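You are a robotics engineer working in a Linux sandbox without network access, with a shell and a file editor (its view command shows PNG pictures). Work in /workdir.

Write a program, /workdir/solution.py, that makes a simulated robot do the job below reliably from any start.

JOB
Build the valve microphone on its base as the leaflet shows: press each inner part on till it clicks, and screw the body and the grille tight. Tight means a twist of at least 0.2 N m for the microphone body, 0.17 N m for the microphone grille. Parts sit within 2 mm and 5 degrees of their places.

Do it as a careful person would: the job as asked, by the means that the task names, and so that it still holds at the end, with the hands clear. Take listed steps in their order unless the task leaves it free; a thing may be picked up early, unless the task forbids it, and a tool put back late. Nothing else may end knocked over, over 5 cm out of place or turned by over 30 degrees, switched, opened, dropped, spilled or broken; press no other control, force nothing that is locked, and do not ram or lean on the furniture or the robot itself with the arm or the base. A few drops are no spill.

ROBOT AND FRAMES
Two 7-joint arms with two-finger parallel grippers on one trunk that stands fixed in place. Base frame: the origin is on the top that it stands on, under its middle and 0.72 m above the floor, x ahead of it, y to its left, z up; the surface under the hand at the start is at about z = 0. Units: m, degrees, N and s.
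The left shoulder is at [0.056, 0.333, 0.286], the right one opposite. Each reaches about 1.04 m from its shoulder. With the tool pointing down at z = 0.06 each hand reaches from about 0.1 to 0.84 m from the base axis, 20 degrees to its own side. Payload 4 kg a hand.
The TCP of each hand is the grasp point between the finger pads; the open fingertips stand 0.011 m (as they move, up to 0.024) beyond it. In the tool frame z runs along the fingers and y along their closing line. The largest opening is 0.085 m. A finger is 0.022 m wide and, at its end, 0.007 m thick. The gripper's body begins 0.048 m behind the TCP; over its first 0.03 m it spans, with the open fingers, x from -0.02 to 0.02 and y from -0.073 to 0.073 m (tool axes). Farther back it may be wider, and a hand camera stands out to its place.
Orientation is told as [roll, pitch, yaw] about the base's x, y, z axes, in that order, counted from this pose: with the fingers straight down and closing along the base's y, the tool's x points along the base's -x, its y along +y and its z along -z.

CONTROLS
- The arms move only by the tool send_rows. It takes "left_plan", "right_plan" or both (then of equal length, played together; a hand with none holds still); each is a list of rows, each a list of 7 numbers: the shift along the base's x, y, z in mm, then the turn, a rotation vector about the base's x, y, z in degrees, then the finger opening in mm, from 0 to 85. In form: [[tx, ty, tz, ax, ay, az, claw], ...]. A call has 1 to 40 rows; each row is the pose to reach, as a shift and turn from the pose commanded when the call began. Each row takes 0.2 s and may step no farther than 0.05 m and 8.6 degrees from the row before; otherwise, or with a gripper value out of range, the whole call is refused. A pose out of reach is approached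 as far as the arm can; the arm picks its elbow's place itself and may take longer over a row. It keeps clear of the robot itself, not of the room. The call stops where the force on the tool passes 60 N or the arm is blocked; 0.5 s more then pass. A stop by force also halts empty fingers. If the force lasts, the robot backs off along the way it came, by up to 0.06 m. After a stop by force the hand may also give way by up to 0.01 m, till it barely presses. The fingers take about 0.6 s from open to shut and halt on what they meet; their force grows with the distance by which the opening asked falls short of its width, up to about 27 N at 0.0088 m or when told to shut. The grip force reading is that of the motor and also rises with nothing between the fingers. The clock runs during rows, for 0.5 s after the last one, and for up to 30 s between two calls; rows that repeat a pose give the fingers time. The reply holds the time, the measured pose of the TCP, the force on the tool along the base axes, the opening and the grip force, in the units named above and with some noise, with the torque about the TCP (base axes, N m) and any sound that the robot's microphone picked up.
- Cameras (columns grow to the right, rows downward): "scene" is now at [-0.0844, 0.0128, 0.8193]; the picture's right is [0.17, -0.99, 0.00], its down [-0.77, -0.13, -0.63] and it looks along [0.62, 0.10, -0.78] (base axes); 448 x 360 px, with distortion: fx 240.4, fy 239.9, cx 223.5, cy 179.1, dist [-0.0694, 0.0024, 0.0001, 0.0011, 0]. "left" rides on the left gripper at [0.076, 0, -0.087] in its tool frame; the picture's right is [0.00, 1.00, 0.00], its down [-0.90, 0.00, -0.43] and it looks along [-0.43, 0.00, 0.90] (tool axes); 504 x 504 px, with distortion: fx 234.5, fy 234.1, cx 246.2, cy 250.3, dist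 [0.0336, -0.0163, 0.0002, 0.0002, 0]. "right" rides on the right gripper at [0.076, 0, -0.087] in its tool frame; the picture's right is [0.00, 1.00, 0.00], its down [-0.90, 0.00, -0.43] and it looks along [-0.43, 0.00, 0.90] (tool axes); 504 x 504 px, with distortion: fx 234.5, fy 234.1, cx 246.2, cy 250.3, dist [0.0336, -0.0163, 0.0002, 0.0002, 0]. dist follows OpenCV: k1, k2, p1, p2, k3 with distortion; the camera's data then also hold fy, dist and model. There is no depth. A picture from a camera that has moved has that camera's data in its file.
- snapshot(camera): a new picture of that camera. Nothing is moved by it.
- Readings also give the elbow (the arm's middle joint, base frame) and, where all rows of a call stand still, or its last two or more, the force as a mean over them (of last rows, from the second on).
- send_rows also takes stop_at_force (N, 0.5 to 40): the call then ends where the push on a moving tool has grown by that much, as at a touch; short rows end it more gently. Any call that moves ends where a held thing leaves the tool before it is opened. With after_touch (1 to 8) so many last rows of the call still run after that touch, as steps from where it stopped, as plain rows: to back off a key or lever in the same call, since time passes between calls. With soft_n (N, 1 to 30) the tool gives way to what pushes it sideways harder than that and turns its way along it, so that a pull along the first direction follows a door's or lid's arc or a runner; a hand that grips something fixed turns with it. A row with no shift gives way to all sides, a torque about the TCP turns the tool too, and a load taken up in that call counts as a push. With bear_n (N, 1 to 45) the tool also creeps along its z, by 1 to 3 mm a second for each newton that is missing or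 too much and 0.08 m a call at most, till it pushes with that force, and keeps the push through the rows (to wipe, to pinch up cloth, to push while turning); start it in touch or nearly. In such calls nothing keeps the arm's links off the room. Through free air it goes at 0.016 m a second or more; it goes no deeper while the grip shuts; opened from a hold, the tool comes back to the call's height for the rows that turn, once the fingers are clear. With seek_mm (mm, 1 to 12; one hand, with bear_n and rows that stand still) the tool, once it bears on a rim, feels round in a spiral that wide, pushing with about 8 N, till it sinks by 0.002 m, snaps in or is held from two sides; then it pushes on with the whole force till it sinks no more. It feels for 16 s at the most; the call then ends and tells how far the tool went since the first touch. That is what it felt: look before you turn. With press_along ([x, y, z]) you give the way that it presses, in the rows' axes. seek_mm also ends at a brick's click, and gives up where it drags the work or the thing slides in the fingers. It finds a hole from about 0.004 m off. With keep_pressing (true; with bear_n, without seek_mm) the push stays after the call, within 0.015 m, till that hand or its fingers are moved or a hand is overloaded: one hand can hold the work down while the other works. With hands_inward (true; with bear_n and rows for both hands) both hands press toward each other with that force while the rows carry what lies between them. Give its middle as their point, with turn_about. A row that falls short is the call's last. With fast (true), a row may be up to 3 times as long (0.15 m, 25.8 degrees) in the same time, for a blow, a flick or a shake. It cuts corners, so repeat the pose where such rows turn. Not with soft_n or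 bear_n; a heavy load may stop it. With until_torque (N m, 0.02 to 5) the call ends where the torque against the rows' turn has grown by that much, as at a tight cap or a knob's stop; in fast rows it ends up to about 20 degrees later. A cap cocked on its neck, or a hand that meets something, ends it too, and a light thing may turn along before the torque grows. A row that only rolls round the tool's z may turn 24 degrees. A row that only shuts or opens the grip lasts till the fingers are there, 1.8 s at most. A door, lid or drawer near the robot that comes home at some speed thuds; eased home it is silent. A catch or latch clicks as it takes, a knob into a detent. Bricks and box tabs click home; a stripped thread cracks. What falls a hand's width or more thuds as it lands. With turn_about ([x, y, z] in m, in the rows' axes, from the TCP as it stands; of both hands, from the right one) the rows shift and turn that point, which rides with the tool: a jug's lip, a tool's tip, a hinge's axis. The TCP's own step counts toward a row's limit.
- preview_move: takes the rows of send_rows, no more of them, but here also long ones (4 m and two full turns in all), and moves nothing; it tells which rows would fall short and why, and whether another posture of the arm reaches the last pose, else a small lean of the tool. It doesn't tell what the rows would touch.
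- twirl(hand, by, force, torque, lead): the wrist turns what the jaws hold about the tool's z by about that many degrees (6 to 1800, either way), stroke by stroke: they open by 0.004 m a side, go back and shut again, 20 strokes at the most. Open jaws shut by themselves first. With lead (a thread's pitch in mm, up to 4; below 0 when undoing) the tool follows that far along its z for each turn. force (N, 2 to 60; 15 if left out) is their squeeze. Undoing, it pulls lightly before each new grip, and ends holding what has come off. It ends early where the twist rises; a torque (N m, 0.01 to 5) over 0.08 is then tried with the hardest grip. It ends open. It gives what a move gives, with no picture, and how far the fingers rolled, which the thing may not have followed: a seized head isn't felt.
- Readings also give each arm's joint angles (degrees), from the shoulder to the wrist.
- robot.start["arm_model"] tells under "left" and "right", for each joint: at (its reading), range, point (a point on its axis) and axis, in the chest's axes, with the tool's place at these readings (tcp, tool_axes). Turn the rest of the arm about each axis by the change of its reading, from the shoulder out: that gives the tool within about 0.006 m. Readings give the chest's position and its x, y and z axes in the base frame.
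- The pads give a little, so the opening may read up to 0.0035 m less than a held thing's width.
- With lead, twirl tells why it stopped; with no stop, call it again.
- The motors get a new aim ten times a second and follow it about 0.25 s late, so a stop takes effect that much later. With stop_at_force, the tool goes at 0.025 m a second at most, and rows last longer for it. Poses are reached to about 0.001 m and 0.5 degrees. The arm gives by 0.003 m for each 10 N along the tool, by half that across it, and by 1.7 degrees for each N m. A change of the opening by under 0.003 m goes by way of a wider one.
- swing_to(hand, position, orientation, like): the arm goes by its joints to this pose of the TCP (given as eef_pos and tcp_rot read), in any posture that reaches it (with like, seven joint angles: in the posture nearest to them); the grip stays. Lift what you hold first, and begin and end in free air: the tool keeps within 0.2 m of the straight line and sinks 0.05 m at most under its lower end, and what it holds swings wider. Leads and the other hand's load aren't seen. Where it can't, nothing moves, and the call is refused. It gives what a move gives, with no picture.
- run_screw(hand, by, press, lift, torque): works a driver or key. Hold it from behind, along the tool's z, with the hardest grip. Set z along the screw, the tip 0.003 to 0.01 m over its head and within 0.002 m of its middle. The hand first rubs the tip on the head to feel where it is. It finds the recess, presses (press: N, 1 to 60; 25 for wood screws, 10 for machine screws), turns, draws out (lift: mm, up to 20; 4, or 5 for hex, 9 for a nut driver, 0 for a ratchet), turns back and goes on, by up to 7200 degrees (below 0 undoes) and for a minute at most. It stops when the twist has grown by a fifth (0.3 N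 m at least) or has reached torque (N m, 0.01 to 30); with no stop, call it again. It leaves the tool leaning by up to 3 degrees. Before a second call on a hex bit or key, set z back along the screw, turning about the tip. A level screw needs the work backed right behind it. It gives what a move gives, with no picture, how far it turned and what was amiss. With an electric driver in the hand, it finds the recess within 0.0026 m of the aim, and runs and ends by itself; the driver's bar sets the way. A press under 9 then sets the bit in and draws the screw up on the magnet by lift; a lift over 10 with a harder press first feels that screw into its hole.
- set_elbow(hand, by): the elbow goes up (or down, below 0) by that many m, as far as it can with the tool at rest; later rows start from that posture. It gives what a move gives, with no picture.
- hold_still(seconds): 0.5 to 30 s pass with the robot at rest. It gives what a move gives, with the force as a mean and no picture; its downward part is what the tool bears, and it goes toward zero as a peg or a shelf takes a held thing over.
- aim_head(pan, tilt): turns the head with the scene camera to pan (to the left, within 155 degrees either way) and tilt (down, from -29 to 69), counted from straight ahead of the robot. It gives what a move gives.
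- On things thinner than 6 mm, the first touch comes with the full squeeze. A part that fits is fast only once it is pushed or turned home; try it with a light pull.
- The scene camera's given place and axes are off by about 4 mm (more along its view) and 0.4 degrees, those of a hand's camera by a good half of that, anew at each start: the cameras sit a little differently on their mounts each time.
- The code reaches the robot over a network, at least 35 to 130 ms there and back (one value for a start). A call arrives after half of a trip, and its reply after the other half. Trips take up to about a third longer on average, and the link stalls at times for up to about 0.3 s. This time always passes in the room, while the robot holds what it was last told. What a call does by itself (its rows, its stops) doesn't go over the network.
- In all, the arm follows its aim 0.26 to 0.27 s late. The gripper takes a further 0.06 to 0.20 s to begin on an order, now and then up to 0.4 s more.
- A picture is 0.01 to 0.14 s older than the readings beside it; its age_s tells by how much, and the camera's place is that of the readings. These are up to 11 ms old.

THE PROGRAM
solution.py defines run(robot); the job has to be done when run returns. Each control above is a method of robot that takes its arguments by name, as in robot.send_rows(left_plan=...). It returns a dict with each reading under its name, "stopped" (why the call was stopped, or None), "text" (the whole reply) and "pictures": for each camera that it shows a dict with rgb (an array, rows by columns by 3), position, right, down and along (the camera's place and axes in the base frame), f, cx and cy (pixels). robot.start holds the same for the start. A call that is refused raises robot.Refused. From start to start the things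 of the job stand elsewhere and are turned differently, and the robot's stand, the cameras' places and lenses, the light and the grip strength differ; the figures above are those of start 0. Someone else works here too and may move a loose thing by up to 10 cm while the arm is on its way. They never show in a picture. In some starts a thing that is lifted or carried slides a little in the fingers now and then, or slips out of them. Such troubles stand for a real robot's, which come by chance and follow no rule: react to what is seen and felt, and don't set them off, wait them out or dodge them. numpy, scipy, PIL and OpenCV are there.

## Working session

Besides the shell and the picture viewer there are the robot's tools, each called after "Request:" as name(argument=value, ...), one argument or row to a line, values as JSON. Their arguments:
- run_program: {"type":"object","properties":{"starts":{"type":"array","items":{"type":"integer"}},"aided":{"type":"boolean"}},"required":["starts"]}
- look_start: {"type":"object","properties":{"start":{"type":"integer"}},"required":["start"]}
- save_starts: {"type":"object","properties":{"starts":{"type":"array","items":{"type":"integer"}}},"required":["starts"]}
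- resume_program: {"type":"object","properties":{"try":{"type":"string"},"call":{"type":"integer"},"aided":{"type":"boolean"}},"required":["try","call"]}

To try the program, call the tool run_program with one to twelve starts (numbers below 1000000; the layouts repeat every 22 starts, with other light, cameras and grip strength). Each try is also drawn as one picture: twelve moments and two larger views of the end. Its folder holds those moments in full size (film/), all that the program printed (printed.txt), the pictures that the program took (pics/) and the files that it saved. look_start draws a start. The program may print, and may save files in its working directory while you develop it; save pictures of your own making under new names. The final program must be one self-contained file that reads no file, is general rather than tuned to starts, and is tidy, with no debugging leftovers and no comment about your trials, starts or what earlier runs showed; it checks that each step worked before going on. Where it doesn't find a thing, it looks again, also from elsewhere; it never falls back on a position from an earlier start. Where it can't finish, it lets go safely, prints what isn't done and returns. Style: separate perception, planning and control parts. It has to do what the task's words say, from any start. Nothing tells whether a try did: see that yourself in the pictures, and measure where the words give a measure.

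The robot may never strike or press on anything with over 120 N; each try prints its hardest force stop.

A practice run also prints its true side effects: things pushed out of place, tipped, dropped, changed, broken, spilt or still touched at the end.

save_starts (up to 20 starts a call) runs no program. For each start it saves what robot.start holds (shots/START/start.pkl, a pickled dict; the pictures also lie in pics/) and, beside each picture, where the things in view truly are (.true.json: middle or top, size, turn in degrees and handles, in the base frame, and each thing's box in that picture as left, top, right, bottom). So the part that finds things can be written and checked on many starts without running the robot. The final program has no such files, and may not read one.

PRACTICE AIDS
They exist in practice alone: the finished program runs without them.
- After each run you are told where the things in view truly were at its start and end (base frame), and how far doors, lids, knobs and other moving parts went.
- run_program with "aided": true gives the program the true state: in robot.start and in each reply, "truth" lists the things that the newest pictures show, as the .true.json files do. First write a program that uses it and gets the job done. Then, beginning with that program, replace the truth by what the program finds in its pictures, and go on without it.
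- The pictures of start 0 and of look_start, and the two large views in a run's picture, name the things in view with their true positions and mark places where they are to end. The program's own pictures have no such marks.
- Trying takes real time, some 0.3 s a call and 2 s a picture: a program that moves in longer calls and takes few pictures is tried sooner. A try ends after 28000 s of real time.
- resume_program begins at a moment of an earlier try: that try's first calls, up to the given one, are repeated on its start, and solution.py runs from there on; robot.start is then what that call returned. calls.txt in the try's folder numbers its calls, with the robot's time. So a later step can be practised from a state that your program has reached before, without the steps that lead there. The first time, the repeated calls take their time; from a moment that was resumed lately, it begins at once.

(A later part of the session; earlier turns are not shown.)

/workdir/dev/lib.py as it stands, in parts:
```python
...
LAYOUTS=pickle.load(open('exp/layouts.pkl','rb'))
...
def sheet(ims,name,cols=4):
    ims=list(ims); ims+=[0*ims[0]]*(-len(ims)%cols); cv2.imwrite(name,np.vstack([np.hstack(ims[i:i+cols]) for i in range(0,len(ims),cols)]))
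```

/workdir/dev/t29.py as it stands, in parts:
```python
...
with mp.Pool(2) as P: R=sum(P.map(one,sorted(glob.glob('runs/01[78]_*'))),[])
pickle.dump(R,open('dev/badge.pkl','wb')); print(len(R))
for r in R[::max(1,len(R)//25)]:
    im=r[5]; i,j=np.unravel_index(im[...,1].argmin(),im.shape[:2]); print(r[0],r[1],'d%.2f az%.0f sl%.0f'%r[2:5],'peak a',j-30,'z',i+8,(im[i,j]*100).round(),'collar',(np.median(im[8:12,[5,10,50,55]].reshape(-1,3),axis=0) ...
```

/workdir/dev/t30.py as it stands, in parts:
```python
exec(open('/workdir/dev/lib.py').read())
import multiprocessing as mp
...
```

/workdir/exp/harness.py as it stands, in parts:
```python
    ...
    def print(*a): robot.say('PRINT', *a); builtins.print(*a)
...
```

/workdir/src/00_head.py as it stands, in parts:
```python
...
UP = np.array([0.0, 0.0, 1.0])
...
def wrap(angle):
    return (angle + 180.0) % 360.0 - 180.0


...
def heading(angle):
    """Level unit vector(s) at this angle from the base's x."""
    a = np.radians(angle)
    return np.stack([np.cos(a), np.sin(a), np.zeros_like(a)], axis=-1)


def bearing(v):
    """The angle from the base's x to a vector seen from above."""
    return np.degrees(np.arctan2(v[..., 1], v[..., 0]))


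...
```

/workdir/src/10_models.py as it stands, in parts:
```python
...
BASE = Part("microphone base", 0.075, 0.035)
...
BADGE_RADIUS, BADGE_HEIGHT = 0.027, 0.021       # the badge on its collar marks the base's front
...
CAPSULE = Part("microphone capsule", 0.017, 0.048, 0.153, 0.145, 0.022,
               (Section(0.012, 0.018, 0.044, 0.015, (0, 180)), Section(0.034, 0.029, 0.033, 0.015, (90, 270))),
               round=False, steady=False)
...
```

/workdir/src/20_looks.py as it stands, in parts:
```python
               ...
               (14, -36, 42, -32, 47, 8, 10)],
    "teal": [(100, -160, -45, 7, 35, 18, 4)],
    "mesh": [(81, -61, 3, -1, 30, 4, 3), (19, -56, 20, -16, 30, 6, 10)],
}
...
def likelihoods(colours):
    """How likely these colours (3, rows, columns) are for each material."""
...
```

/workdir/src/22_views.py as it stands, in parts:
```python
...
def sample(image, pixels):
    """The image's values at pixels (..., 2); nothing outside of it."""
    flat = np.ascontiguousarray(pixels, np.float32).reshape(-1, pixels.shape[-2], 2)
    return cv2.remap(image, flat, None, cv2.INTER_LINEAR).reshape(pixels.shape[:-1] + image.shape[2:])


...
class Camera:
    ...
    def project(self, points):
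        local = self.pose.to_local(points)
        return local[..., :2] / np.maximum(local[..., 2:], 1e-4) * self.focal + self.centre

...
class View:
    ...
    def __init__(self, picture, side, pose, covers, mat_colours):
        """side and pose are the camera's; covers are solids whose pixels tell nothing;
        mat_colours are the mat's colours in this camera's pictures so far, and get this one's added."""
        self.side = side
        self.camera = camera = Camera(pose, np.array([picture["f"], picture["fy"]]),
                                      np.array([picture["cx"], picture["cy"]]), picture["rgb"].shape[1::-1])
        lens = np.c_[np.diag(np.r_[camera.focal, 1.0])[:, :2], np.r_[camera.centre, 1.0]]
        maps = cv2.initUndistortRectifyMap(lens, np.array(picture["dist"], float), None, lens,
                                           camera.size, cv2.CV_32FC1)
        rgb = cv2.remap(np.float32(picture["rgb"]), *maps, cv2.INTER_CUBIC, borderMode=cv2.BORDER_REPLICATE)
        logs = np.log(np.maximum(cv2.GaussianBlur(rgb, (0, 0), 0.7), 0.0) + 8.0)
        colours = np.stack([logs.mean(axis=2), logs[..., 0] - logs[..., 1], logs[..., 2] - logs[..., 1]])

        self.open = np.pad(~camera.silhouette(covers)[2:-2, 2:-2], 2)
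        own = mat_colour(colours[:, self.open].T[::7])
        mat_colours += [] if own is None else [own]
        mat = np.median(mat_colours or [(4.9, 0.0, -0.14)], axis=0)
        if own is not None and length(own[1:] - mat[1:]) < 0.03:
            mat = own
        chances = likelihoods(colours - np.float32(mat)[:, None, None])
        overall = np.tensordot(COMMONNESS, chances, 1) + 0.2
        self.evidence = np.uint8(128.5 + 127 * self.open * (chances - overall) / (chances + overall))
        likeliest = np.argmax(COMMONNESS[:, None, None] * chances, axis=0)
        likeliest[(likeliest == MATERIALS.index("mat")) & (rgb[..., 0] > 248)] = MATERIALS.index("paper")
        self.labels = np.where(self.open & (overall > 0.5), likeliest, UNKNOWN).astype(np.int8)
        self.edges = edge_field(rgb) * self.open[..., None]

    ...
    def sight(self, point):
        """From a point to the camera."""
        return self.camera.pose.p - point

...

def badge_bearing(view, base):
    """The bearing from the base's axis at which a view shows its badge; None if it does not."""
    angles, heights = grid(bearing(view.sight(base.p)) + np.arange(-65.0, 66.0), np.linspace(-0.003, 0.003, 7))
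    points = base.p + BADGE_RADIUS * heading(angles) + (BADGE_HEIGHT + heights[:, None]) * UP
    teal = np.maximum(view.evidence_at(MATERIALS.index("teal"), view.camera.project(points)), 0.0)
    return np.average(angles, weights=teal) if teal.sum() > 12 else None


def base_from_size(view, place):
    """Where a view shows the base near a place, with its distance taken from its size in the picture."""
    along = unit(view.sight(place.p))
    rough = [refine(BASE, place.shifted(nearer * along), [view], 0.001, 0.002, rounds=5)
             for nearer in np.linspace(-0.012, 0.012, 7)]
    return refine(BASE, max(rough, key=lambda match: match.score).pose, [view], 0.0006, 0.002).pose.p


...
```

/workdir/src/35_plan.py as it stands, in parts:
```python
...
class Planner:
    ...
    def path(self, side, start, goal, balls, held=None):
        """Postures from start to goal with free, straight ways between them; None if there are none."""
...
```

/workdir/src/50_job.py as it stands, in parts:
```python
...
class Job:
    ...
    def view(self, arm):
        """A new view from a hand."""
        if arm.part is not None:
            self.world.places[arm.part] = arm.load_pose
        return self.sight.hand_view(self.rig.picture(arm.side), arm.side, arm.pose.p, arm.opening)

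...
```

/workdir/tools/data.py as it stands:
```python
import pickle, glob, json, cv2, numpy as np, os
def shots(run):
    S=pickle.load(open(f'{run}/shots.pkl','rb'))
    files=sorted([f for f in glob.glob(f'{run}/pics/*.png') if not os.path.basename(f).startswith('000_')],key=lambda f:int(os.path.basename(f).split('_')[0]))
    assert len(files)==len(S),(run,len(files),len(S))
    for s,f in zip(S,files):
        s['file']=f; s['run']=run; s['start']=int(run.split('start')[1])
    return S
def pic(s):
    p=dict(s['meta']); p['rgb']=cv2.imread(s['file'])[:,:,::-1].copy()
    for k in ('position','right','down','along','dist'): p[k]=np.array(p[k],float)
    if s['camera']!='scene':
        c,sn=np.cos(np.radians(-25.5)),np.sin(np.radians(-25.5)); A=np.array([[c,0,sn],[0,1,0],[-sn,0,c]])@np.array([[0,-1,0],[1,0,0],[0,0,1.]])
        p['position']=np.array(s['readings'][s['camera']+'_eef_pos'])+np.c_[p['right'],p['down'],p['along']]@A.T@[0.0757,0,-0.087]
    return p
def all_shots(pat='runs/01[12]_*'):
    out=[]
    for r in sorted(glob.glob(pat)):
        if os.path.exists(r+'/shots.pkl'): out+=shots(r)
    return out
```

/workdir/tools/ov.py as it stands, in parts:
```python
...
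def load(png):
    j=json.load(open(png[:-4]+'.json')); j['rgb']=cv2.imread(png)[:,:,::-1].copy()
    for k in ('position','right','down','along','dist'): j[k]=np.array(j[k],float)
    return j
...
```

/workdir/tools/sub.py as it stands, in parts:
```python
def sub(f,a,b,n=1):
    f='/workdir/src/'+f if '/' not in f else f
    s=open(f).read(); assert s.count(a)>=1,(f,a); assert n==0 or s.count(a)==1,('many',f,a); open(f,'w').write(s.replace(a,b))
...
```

```bash
cd /workdir; cat > dev/t31.py <<'EOF'
exec(open('/workdir/dev/lib.py').read())
R=pickle.load(open('dev/badge.pkl','rb')); print(len(R))
ims=[]
for r in R[::max(1,len(R)//24)][:24]:
    im=r[5]; v=np.clip(128+im[...,1]*250,0,255).astype(np.uint8)[::-1]; v=cv2.resize(v,None,fx=5,fy=5,interpolation=cv2.INTER_NEAREST); v=cv2.cvtColor(v,cv2.COLOR_GRAY2BGR)
    cv2.putText(v,'d%.2f az%.0f sl%.0f'%r[2:5],(2,12),0,0.4,(0,255,255)); ims.append(v)
    i,j=np.unravel_index(im[...,1].argmin(),im.shape[:2]); print(r[0],r[1],'d%.2f az%.0f sl%.0f'%r[2:5],'peak a',j-30,'z',i+8,(im[i,j]*100).round(),'collar',(np.median(im[10:14,[5,10,50,55]].reshape(-1,3),axis=0)*100).round())
sheet(ims,'view/badge.png',4)
EOF
python3 dev/t31.py
```

```text
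63
100 159 d0.33 az67 sl46 peak a 5 z 22 [-126.   -1.    3.] collar [-106.    9.    3.]
100 219 d0.29 az-51 sl34 peak a -7 z 24 [-113.  -16.    5.] collar [-83.   8.   5.]
103 13 d0.30 az34 sl28 peak a 0 z 21 [-81.   1.   3.] collar [-91.   9.   1.]
103 32 d0.35 az23 sl40 peak a -1 z 19 [-138.  -28.    6.] collar [-126.   10.   -0.]
103 136 d0.25 az37 sl35 peak a 4 z 22 [-136.  -56.    9.] collar [-103.    7.    4.]
103 284 d0.34 az-18 sl54 peak a 0 z 21 [-158.  -69.    8.] collar [-140.    7.    2.]
105 56 d0.34 az58 sl44 peak a 2 z 22 [-121.   -8.    6.] collar [-123.    9.    2.]
105 86 d0.30 az-3 sl48 peak a -1 z 20 [-143.  -59.    8.] collar [-131.   10.    2.]
105 228 d0.29 az-33 sl44 peak a -2 z 22 [-141.  -69.    9.] collar [-117.    8.    4.]
105 356 d0.33 az-29 sl58 peak a -1 z 19 [-161.  -67.    8.] collar [-128.    8.   -0.]
107 357 d0.30 az-55 sl50 peak a -2 z 21 [-163.  -34.    7.] collar [-119.    9.    3.]
108 70 d0.31 az47 sl42 peak a 0 z 21 [-140.  -22.    1.] collar [-110.   10.    2.]
108 189 d0.35 az38 sl52 peak a -1 z 21 [-160.  -23.    3.] collar [-130.    9.   -1.]
110 395 d0.27 az40 sl27 peak a 1 z 22 [-130.  -21.    7.] collar [-139.   10.    2.]
111 126 d0.32 az-34 sl45 peak a -1 z 22 [-195.  -37.   11.] collar [-164.    9.    4.]
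114 76 d0.18 az53 sl26 peak a 1 z 18 [-190.   -9.    1.] collar [-155.   15.   -2.]
114 232 d0.34 az49 sl41 peak a -4 z 18 [-130.   -4.    0.] collar [-113.   10.   -2.]
114 239 d0.26 az2 sl54 peak a 0 z 21 [-198.  -65.    8.] collar [-154.    8.    2.]
115 180 d0.31 az-57 sl33 peak a 21 z 9 [-88.   4.   5.] collar [-89.  11.   3.]
115 250 d0.27 az-43 sl46 peak a 0 z 21 [-166.  -49.    6.] collar [-126.    8.    2.]
115 258 d0.29 az-47 sl59 peak a -3 z 21 [-147.  -53.    7.] collar [-118.    9.    2.]
115 343 d0.32 az-66 sl49 peak a 2 z 20 [-134.   -3.    5.] collar [-127.   11.    4.]
116 40 d0.29 az30 sl50 peak a 1 z 21 [-164.  -52.    8.] collar [-139.    9.    3.]
116 131 d0.29 az20 sl35 peak a 0 z 21 [-145.  -17.    4.] collar [-140.   11.    2.]
```

View /workdir/view/badge.png

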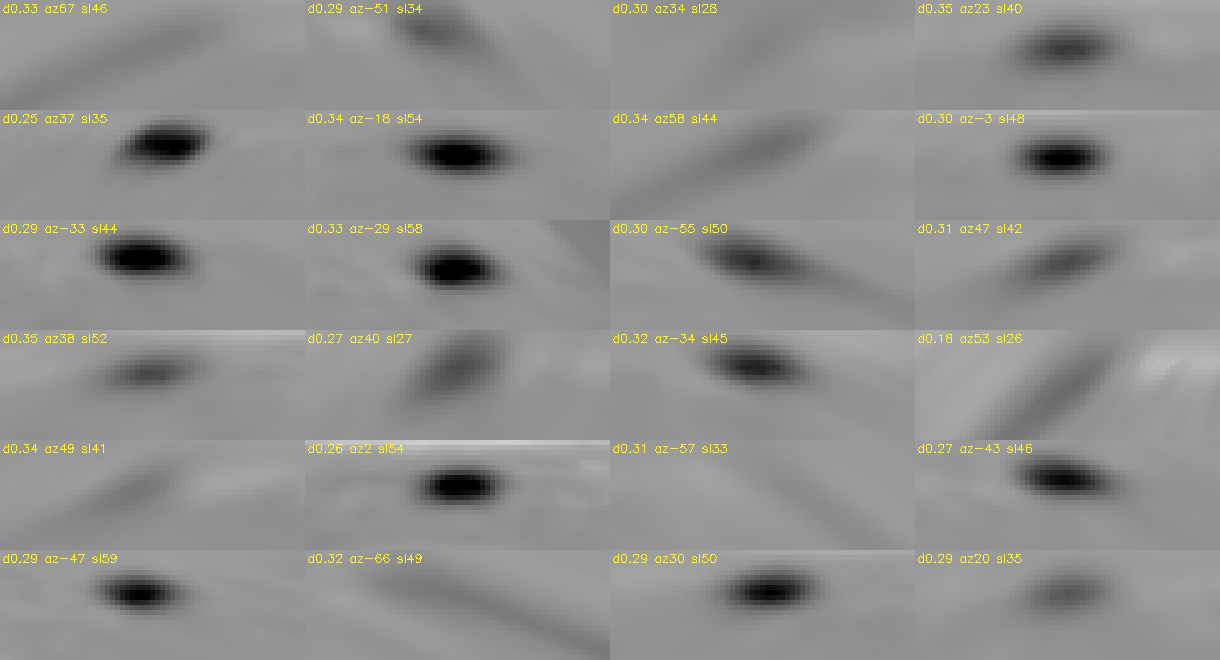

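```bash
cd /workdir; cat tools/sub.py; python3 - <<'EOF'
import sys; sys.path.insert(0,'tools')
from sub import *
sub('src/20_looks.py','    "teal": [(100, -160, -45, 7, 35, 18, 4)],\n','')
sub('src/22_views.py','''        chances = likelihoods(colours - np.float32(mat)[:, None, None])
''','''        self.colours = colours - np.float32(mat)[:, None, None]
        chances = likelihoods(self.colours)
''')
s=open('src/22_views.py').read()
a=s.index('def badge_bearing'); b=s.index('def base_from_size')
s=s[:a]+'''def badge_bearing(view, base):
    """The bearing from the base's axis at which a view shows its teal badge; None if it does not."""
    angles = bearing(view.sight(base.p)) + np.arange(-70.0, 71.0)
    heights = BADGE_HEIGHT + np.linspace(-0.003, 0.003, 7)
    pixels = view.camera.project(base.p + BADGE_RADIUS * heading(angles) + heights[:, None, None] * UP)
    red, blue = (sample(plane, pixels) for plane in view.colours[1:])
    teal = np.sum(np.maximum(-red - 0.1, 0.0) * (np.abs(blue - 0.07) < 0.12), axis=0)
    near = np.abs(angles - angles[teal.argmax()]) < 15
    return np.average(angles[near], weights=teal[near]) if teal.max() > 0.4 else None


'''+s[b:]
open('src/22_views.py','w').write(s)
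EOF
time python3 dev/t30.py
```

```text
def sub(f,a,b,n=1):
    f='/workdir/src/'+f if '/' not in f else f
    s=open(f).read(); assert s.count(a)>=1,(f,a); assert n==0 or s.count(a)==1,('many',f,a); open(f,'w').write(s.replace(a,b))
def between(f,a,b,new):
    f='/workdir/src/'+f if '/' not in f else f
    s=open(f).read(); assert s.count(a)==1,(f,a); i=s.index(a); j=s.index(b,i) if b else len(s); open(f,'w').write(s[:i]+new+s[j:])
[[ -3.   47.6  30.1 118.    0.4  -0.6   1. ]
 [ -8.4  33.7  26.1 114.7   0.3  -0.5   1. ]
 [ 10.1  43.   32.6  64.2   1.6   1.    1. ]
 [ 10.2  43.   32.6  63.4   1.6   0.9   1. ]
 [-12.   53.8  30.  106.5   1.5  -0.8   0. ]
 [-19.6  46.5  30.3 101.4   0.7  -2.    1. ]
 [ 19.7  35.2  29.1 108.6   0.7   nan   1. ]
 [ 27.   39.5  27.3  96.5   1.2   2.9   1. ]
 [-33.3  41.5  25.8  92.2   0.4   0.9   1. ]
 [-34.   45.   32.3  99.2   1.3  -0.3   1. ]
 [-35.   39.1  30.6 106.9   0.1  -1.3   1. ]
 [-37.7  41.2  28.7  97.9   0.2  -0.6   0. ]
 [-38.   38.6  30.5 103.    0.2  -0.    0.9]
 [ 47.   41.7  30.5 124.7   0.9   1.7   1. ]
 [-48.5  58.4  30.9 102.1   1.4  -1.5   1. ]
 [ 49.4  50.9  30.3  99.3   1.3   3.3   0.7]
 [-50.8  36.6  26.7 113.7   1.3  -1.9   1. ]
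 [-51.5  33.8  28.7 118.2   1.1   nan   1. ]
 [ 52.   41.7  30.7 103.7   1.1   3.8   0.7]
 [ 53.3  52.6  33.1 117.4   1.7   1.5   1. ]
 [-54.4  60.6  29.   93.6   0.1   nan   1. ]
 [-54.4  40.4  24.4 115.    0.3  -2.5   1. ]
 [-63.7  37.   31.3 112.8   0.1  -3.7   1. ]
 [-64.3  34.3  31.2  99.9   1.1   nan   1. ]
 [-65.5  49.5  33.5 107.4   1.1   nan   1. ]
 [-67.9  41.1  31.7 113.8   1.2   nan   1. ]
 [ 69.1  37.3  27.4 114.7   0.3   nan   1. ]]
36 [] 73.99547578438475
real	0m50.086s
user	1m26.663s
sys	0m3.129s
```

```bash
cd /workdir; cat > dev/t32.py <<'EOF'
exec(open('/workdir/dev/lib.py').read())
for L in range(22):
    T=LAYOUTS[L]; b=T[BASE.name]; lf=T.get('microphone leaflet'); c=T.get(CAPSULE.name)
    print(L,'base',np.round(b['centre'][:2],2),'front',wrap(b['yaw']-90),'leaflet',lf and (np.round(lf['centre'][:2],2),wrap(lf['yaw']-90)),'caps',c and (np.round(c['centre'],2),c['yaw'],c['tilt']))
EOF
python3 dev/t32.py; tail -30 runs/018_start134/printed.txt; ls runs/018_start134
```

```text
0 base [0.58 0.27] front -92.0 leaflet (array([ 0.75, -0.18]), 111.0) caps (array([0.34, 0.13, 0.03]), 45.0, 0)
1 base [0.49 0.2 ] front 22.0 leaflet (array([ 0.61, -0.19]), 89.0) caps (array([0.31, 0.19, 0.02]), -113.0, 0)
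2 base [ 0.57 -0.1 ] front 96.0 leaflet (array([ 0.18, -0.04]), -4.0) caps (array([0.34, 0.26, 0.02]), 56.0, 0)
3 base [0.19 0.13] front -65.0 leaflet (array([0.55, 0.13]), 175.0) caps (array([ 0.14, -0.35,  0.02]), 100.0, 0)
4 base [ 0.51 -0.02] front -23.0 leaflet (array([0.22, 0.21]), -46.0) caps (array([0.46, 0.2 , 0.02]), -28.0, 0)
5 base [0.47 0.12] front 87.0 leaflet (array([0.28, 0.28]), -39.0) caps (array([0.68, 0.13, 0.02]), 92.0, 0)
6 base [0.6  0.13] front -86.0 leaflet (array([ 0.54, -0.18]), 103.0) caps (array([0.1 , 0.16, 0.02]), -162.0, 0)
7 base [ 0.16 -0.14] front -178.0 leaflet (array([ 0.5 , -0.04]), 167.0) caps (array([ 0.19, -0.32,  0.02]), 148.0, 0)
8 base [0.42 0.05] front -106.0 leaflet (array([ 0.6, -0.2]), 88.0) caps (array([ 0.27, -0.  ,  0.02]), -139.0, 0)
9 base [0.6 0.2] front 94.0 leaflet (array([ 0.56, -0.17]), 98.0) caps (array([0.52, 0.09, 0.02]), -149.0, 0)
10 base [0.6  0.22] front 83.0 leaflet (array([ 0.59, -0.2 ]), 88.0) caps (array([0.13, 0.18, 0.02]), -61.0, 0)
11 base [ 0.43 -0.06] front -3.0 leaflet (array([0.18, 0.  ]), -3.0) caps (array([0.65, 0.11, 0.02]), -26.0, 0)
12 base [ 0.29 -0.02] front -19.0 leaflet (array([0.51, 0.08]), -179.0) caps (array([ 0.06, -0.17,  0.02]), -27.0, 0)
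13 base [0.24 0.  ] front -177.0 leaflet (array([0.5 , 0.06]), 167.0) caps (array([ 0.22, -0.34,  0.03]), -116.0, 0)
14 base [0.57 0.28] front 117.0 leaflet (array([ 0.57, -0.19]), 106.0) caps (array([0.28, 0.  , 0.02]), -7.0, 0)
15 base [ 0.09 -0.19] front 8.0 leaflet (array([ 0.55, -0.22]), -170.0) caps (array([ 0.25, -0.32,  0.02]), -143.0, 0)
16 base [0.47 0.03] front 49.0 leaflet (array([0.22, 0.19]), -44.0) caps (array([0.62, 0.03, 0.02]), 47.0, 0)
17 base [0.59 0.25] front -80.0 leaflet (array([ 0.51, -0.18]), 100.0) caps (array([0.32, 0.05, 0.02]), -115.0, 0)
18 base [0.41 0.23] front -107.0 leaflet (array([ 0.53, -0.19]), 90.0) caps (array([ 0.37, -0.  ,  0.02]), -151.0, 0)
19 base [0.52 0.13] front 92.0 leaflet (array([0.25, 0.23]), -54.0) caps (array([0.6 , 0.4 , 0.02]), -101.0, 0)
20 base [0.47 0.06] front -65.0 leaflet (array([ 0.5 , -0.17]), 87.0) caps (array([0.31, 0.07, 0.02]), 20.0, 0)
21 base [ 0.49 -0.09] front 177.0 leaflet (array([ 0.18, -0.05]), -3.0) caps (array([0.54, 0.05, 0.02]), -133.0, 0)
The microphone is built.
calls.txt
film
film.png
log.txt
pics
printed.txt
shots.pkl
solution.py
```

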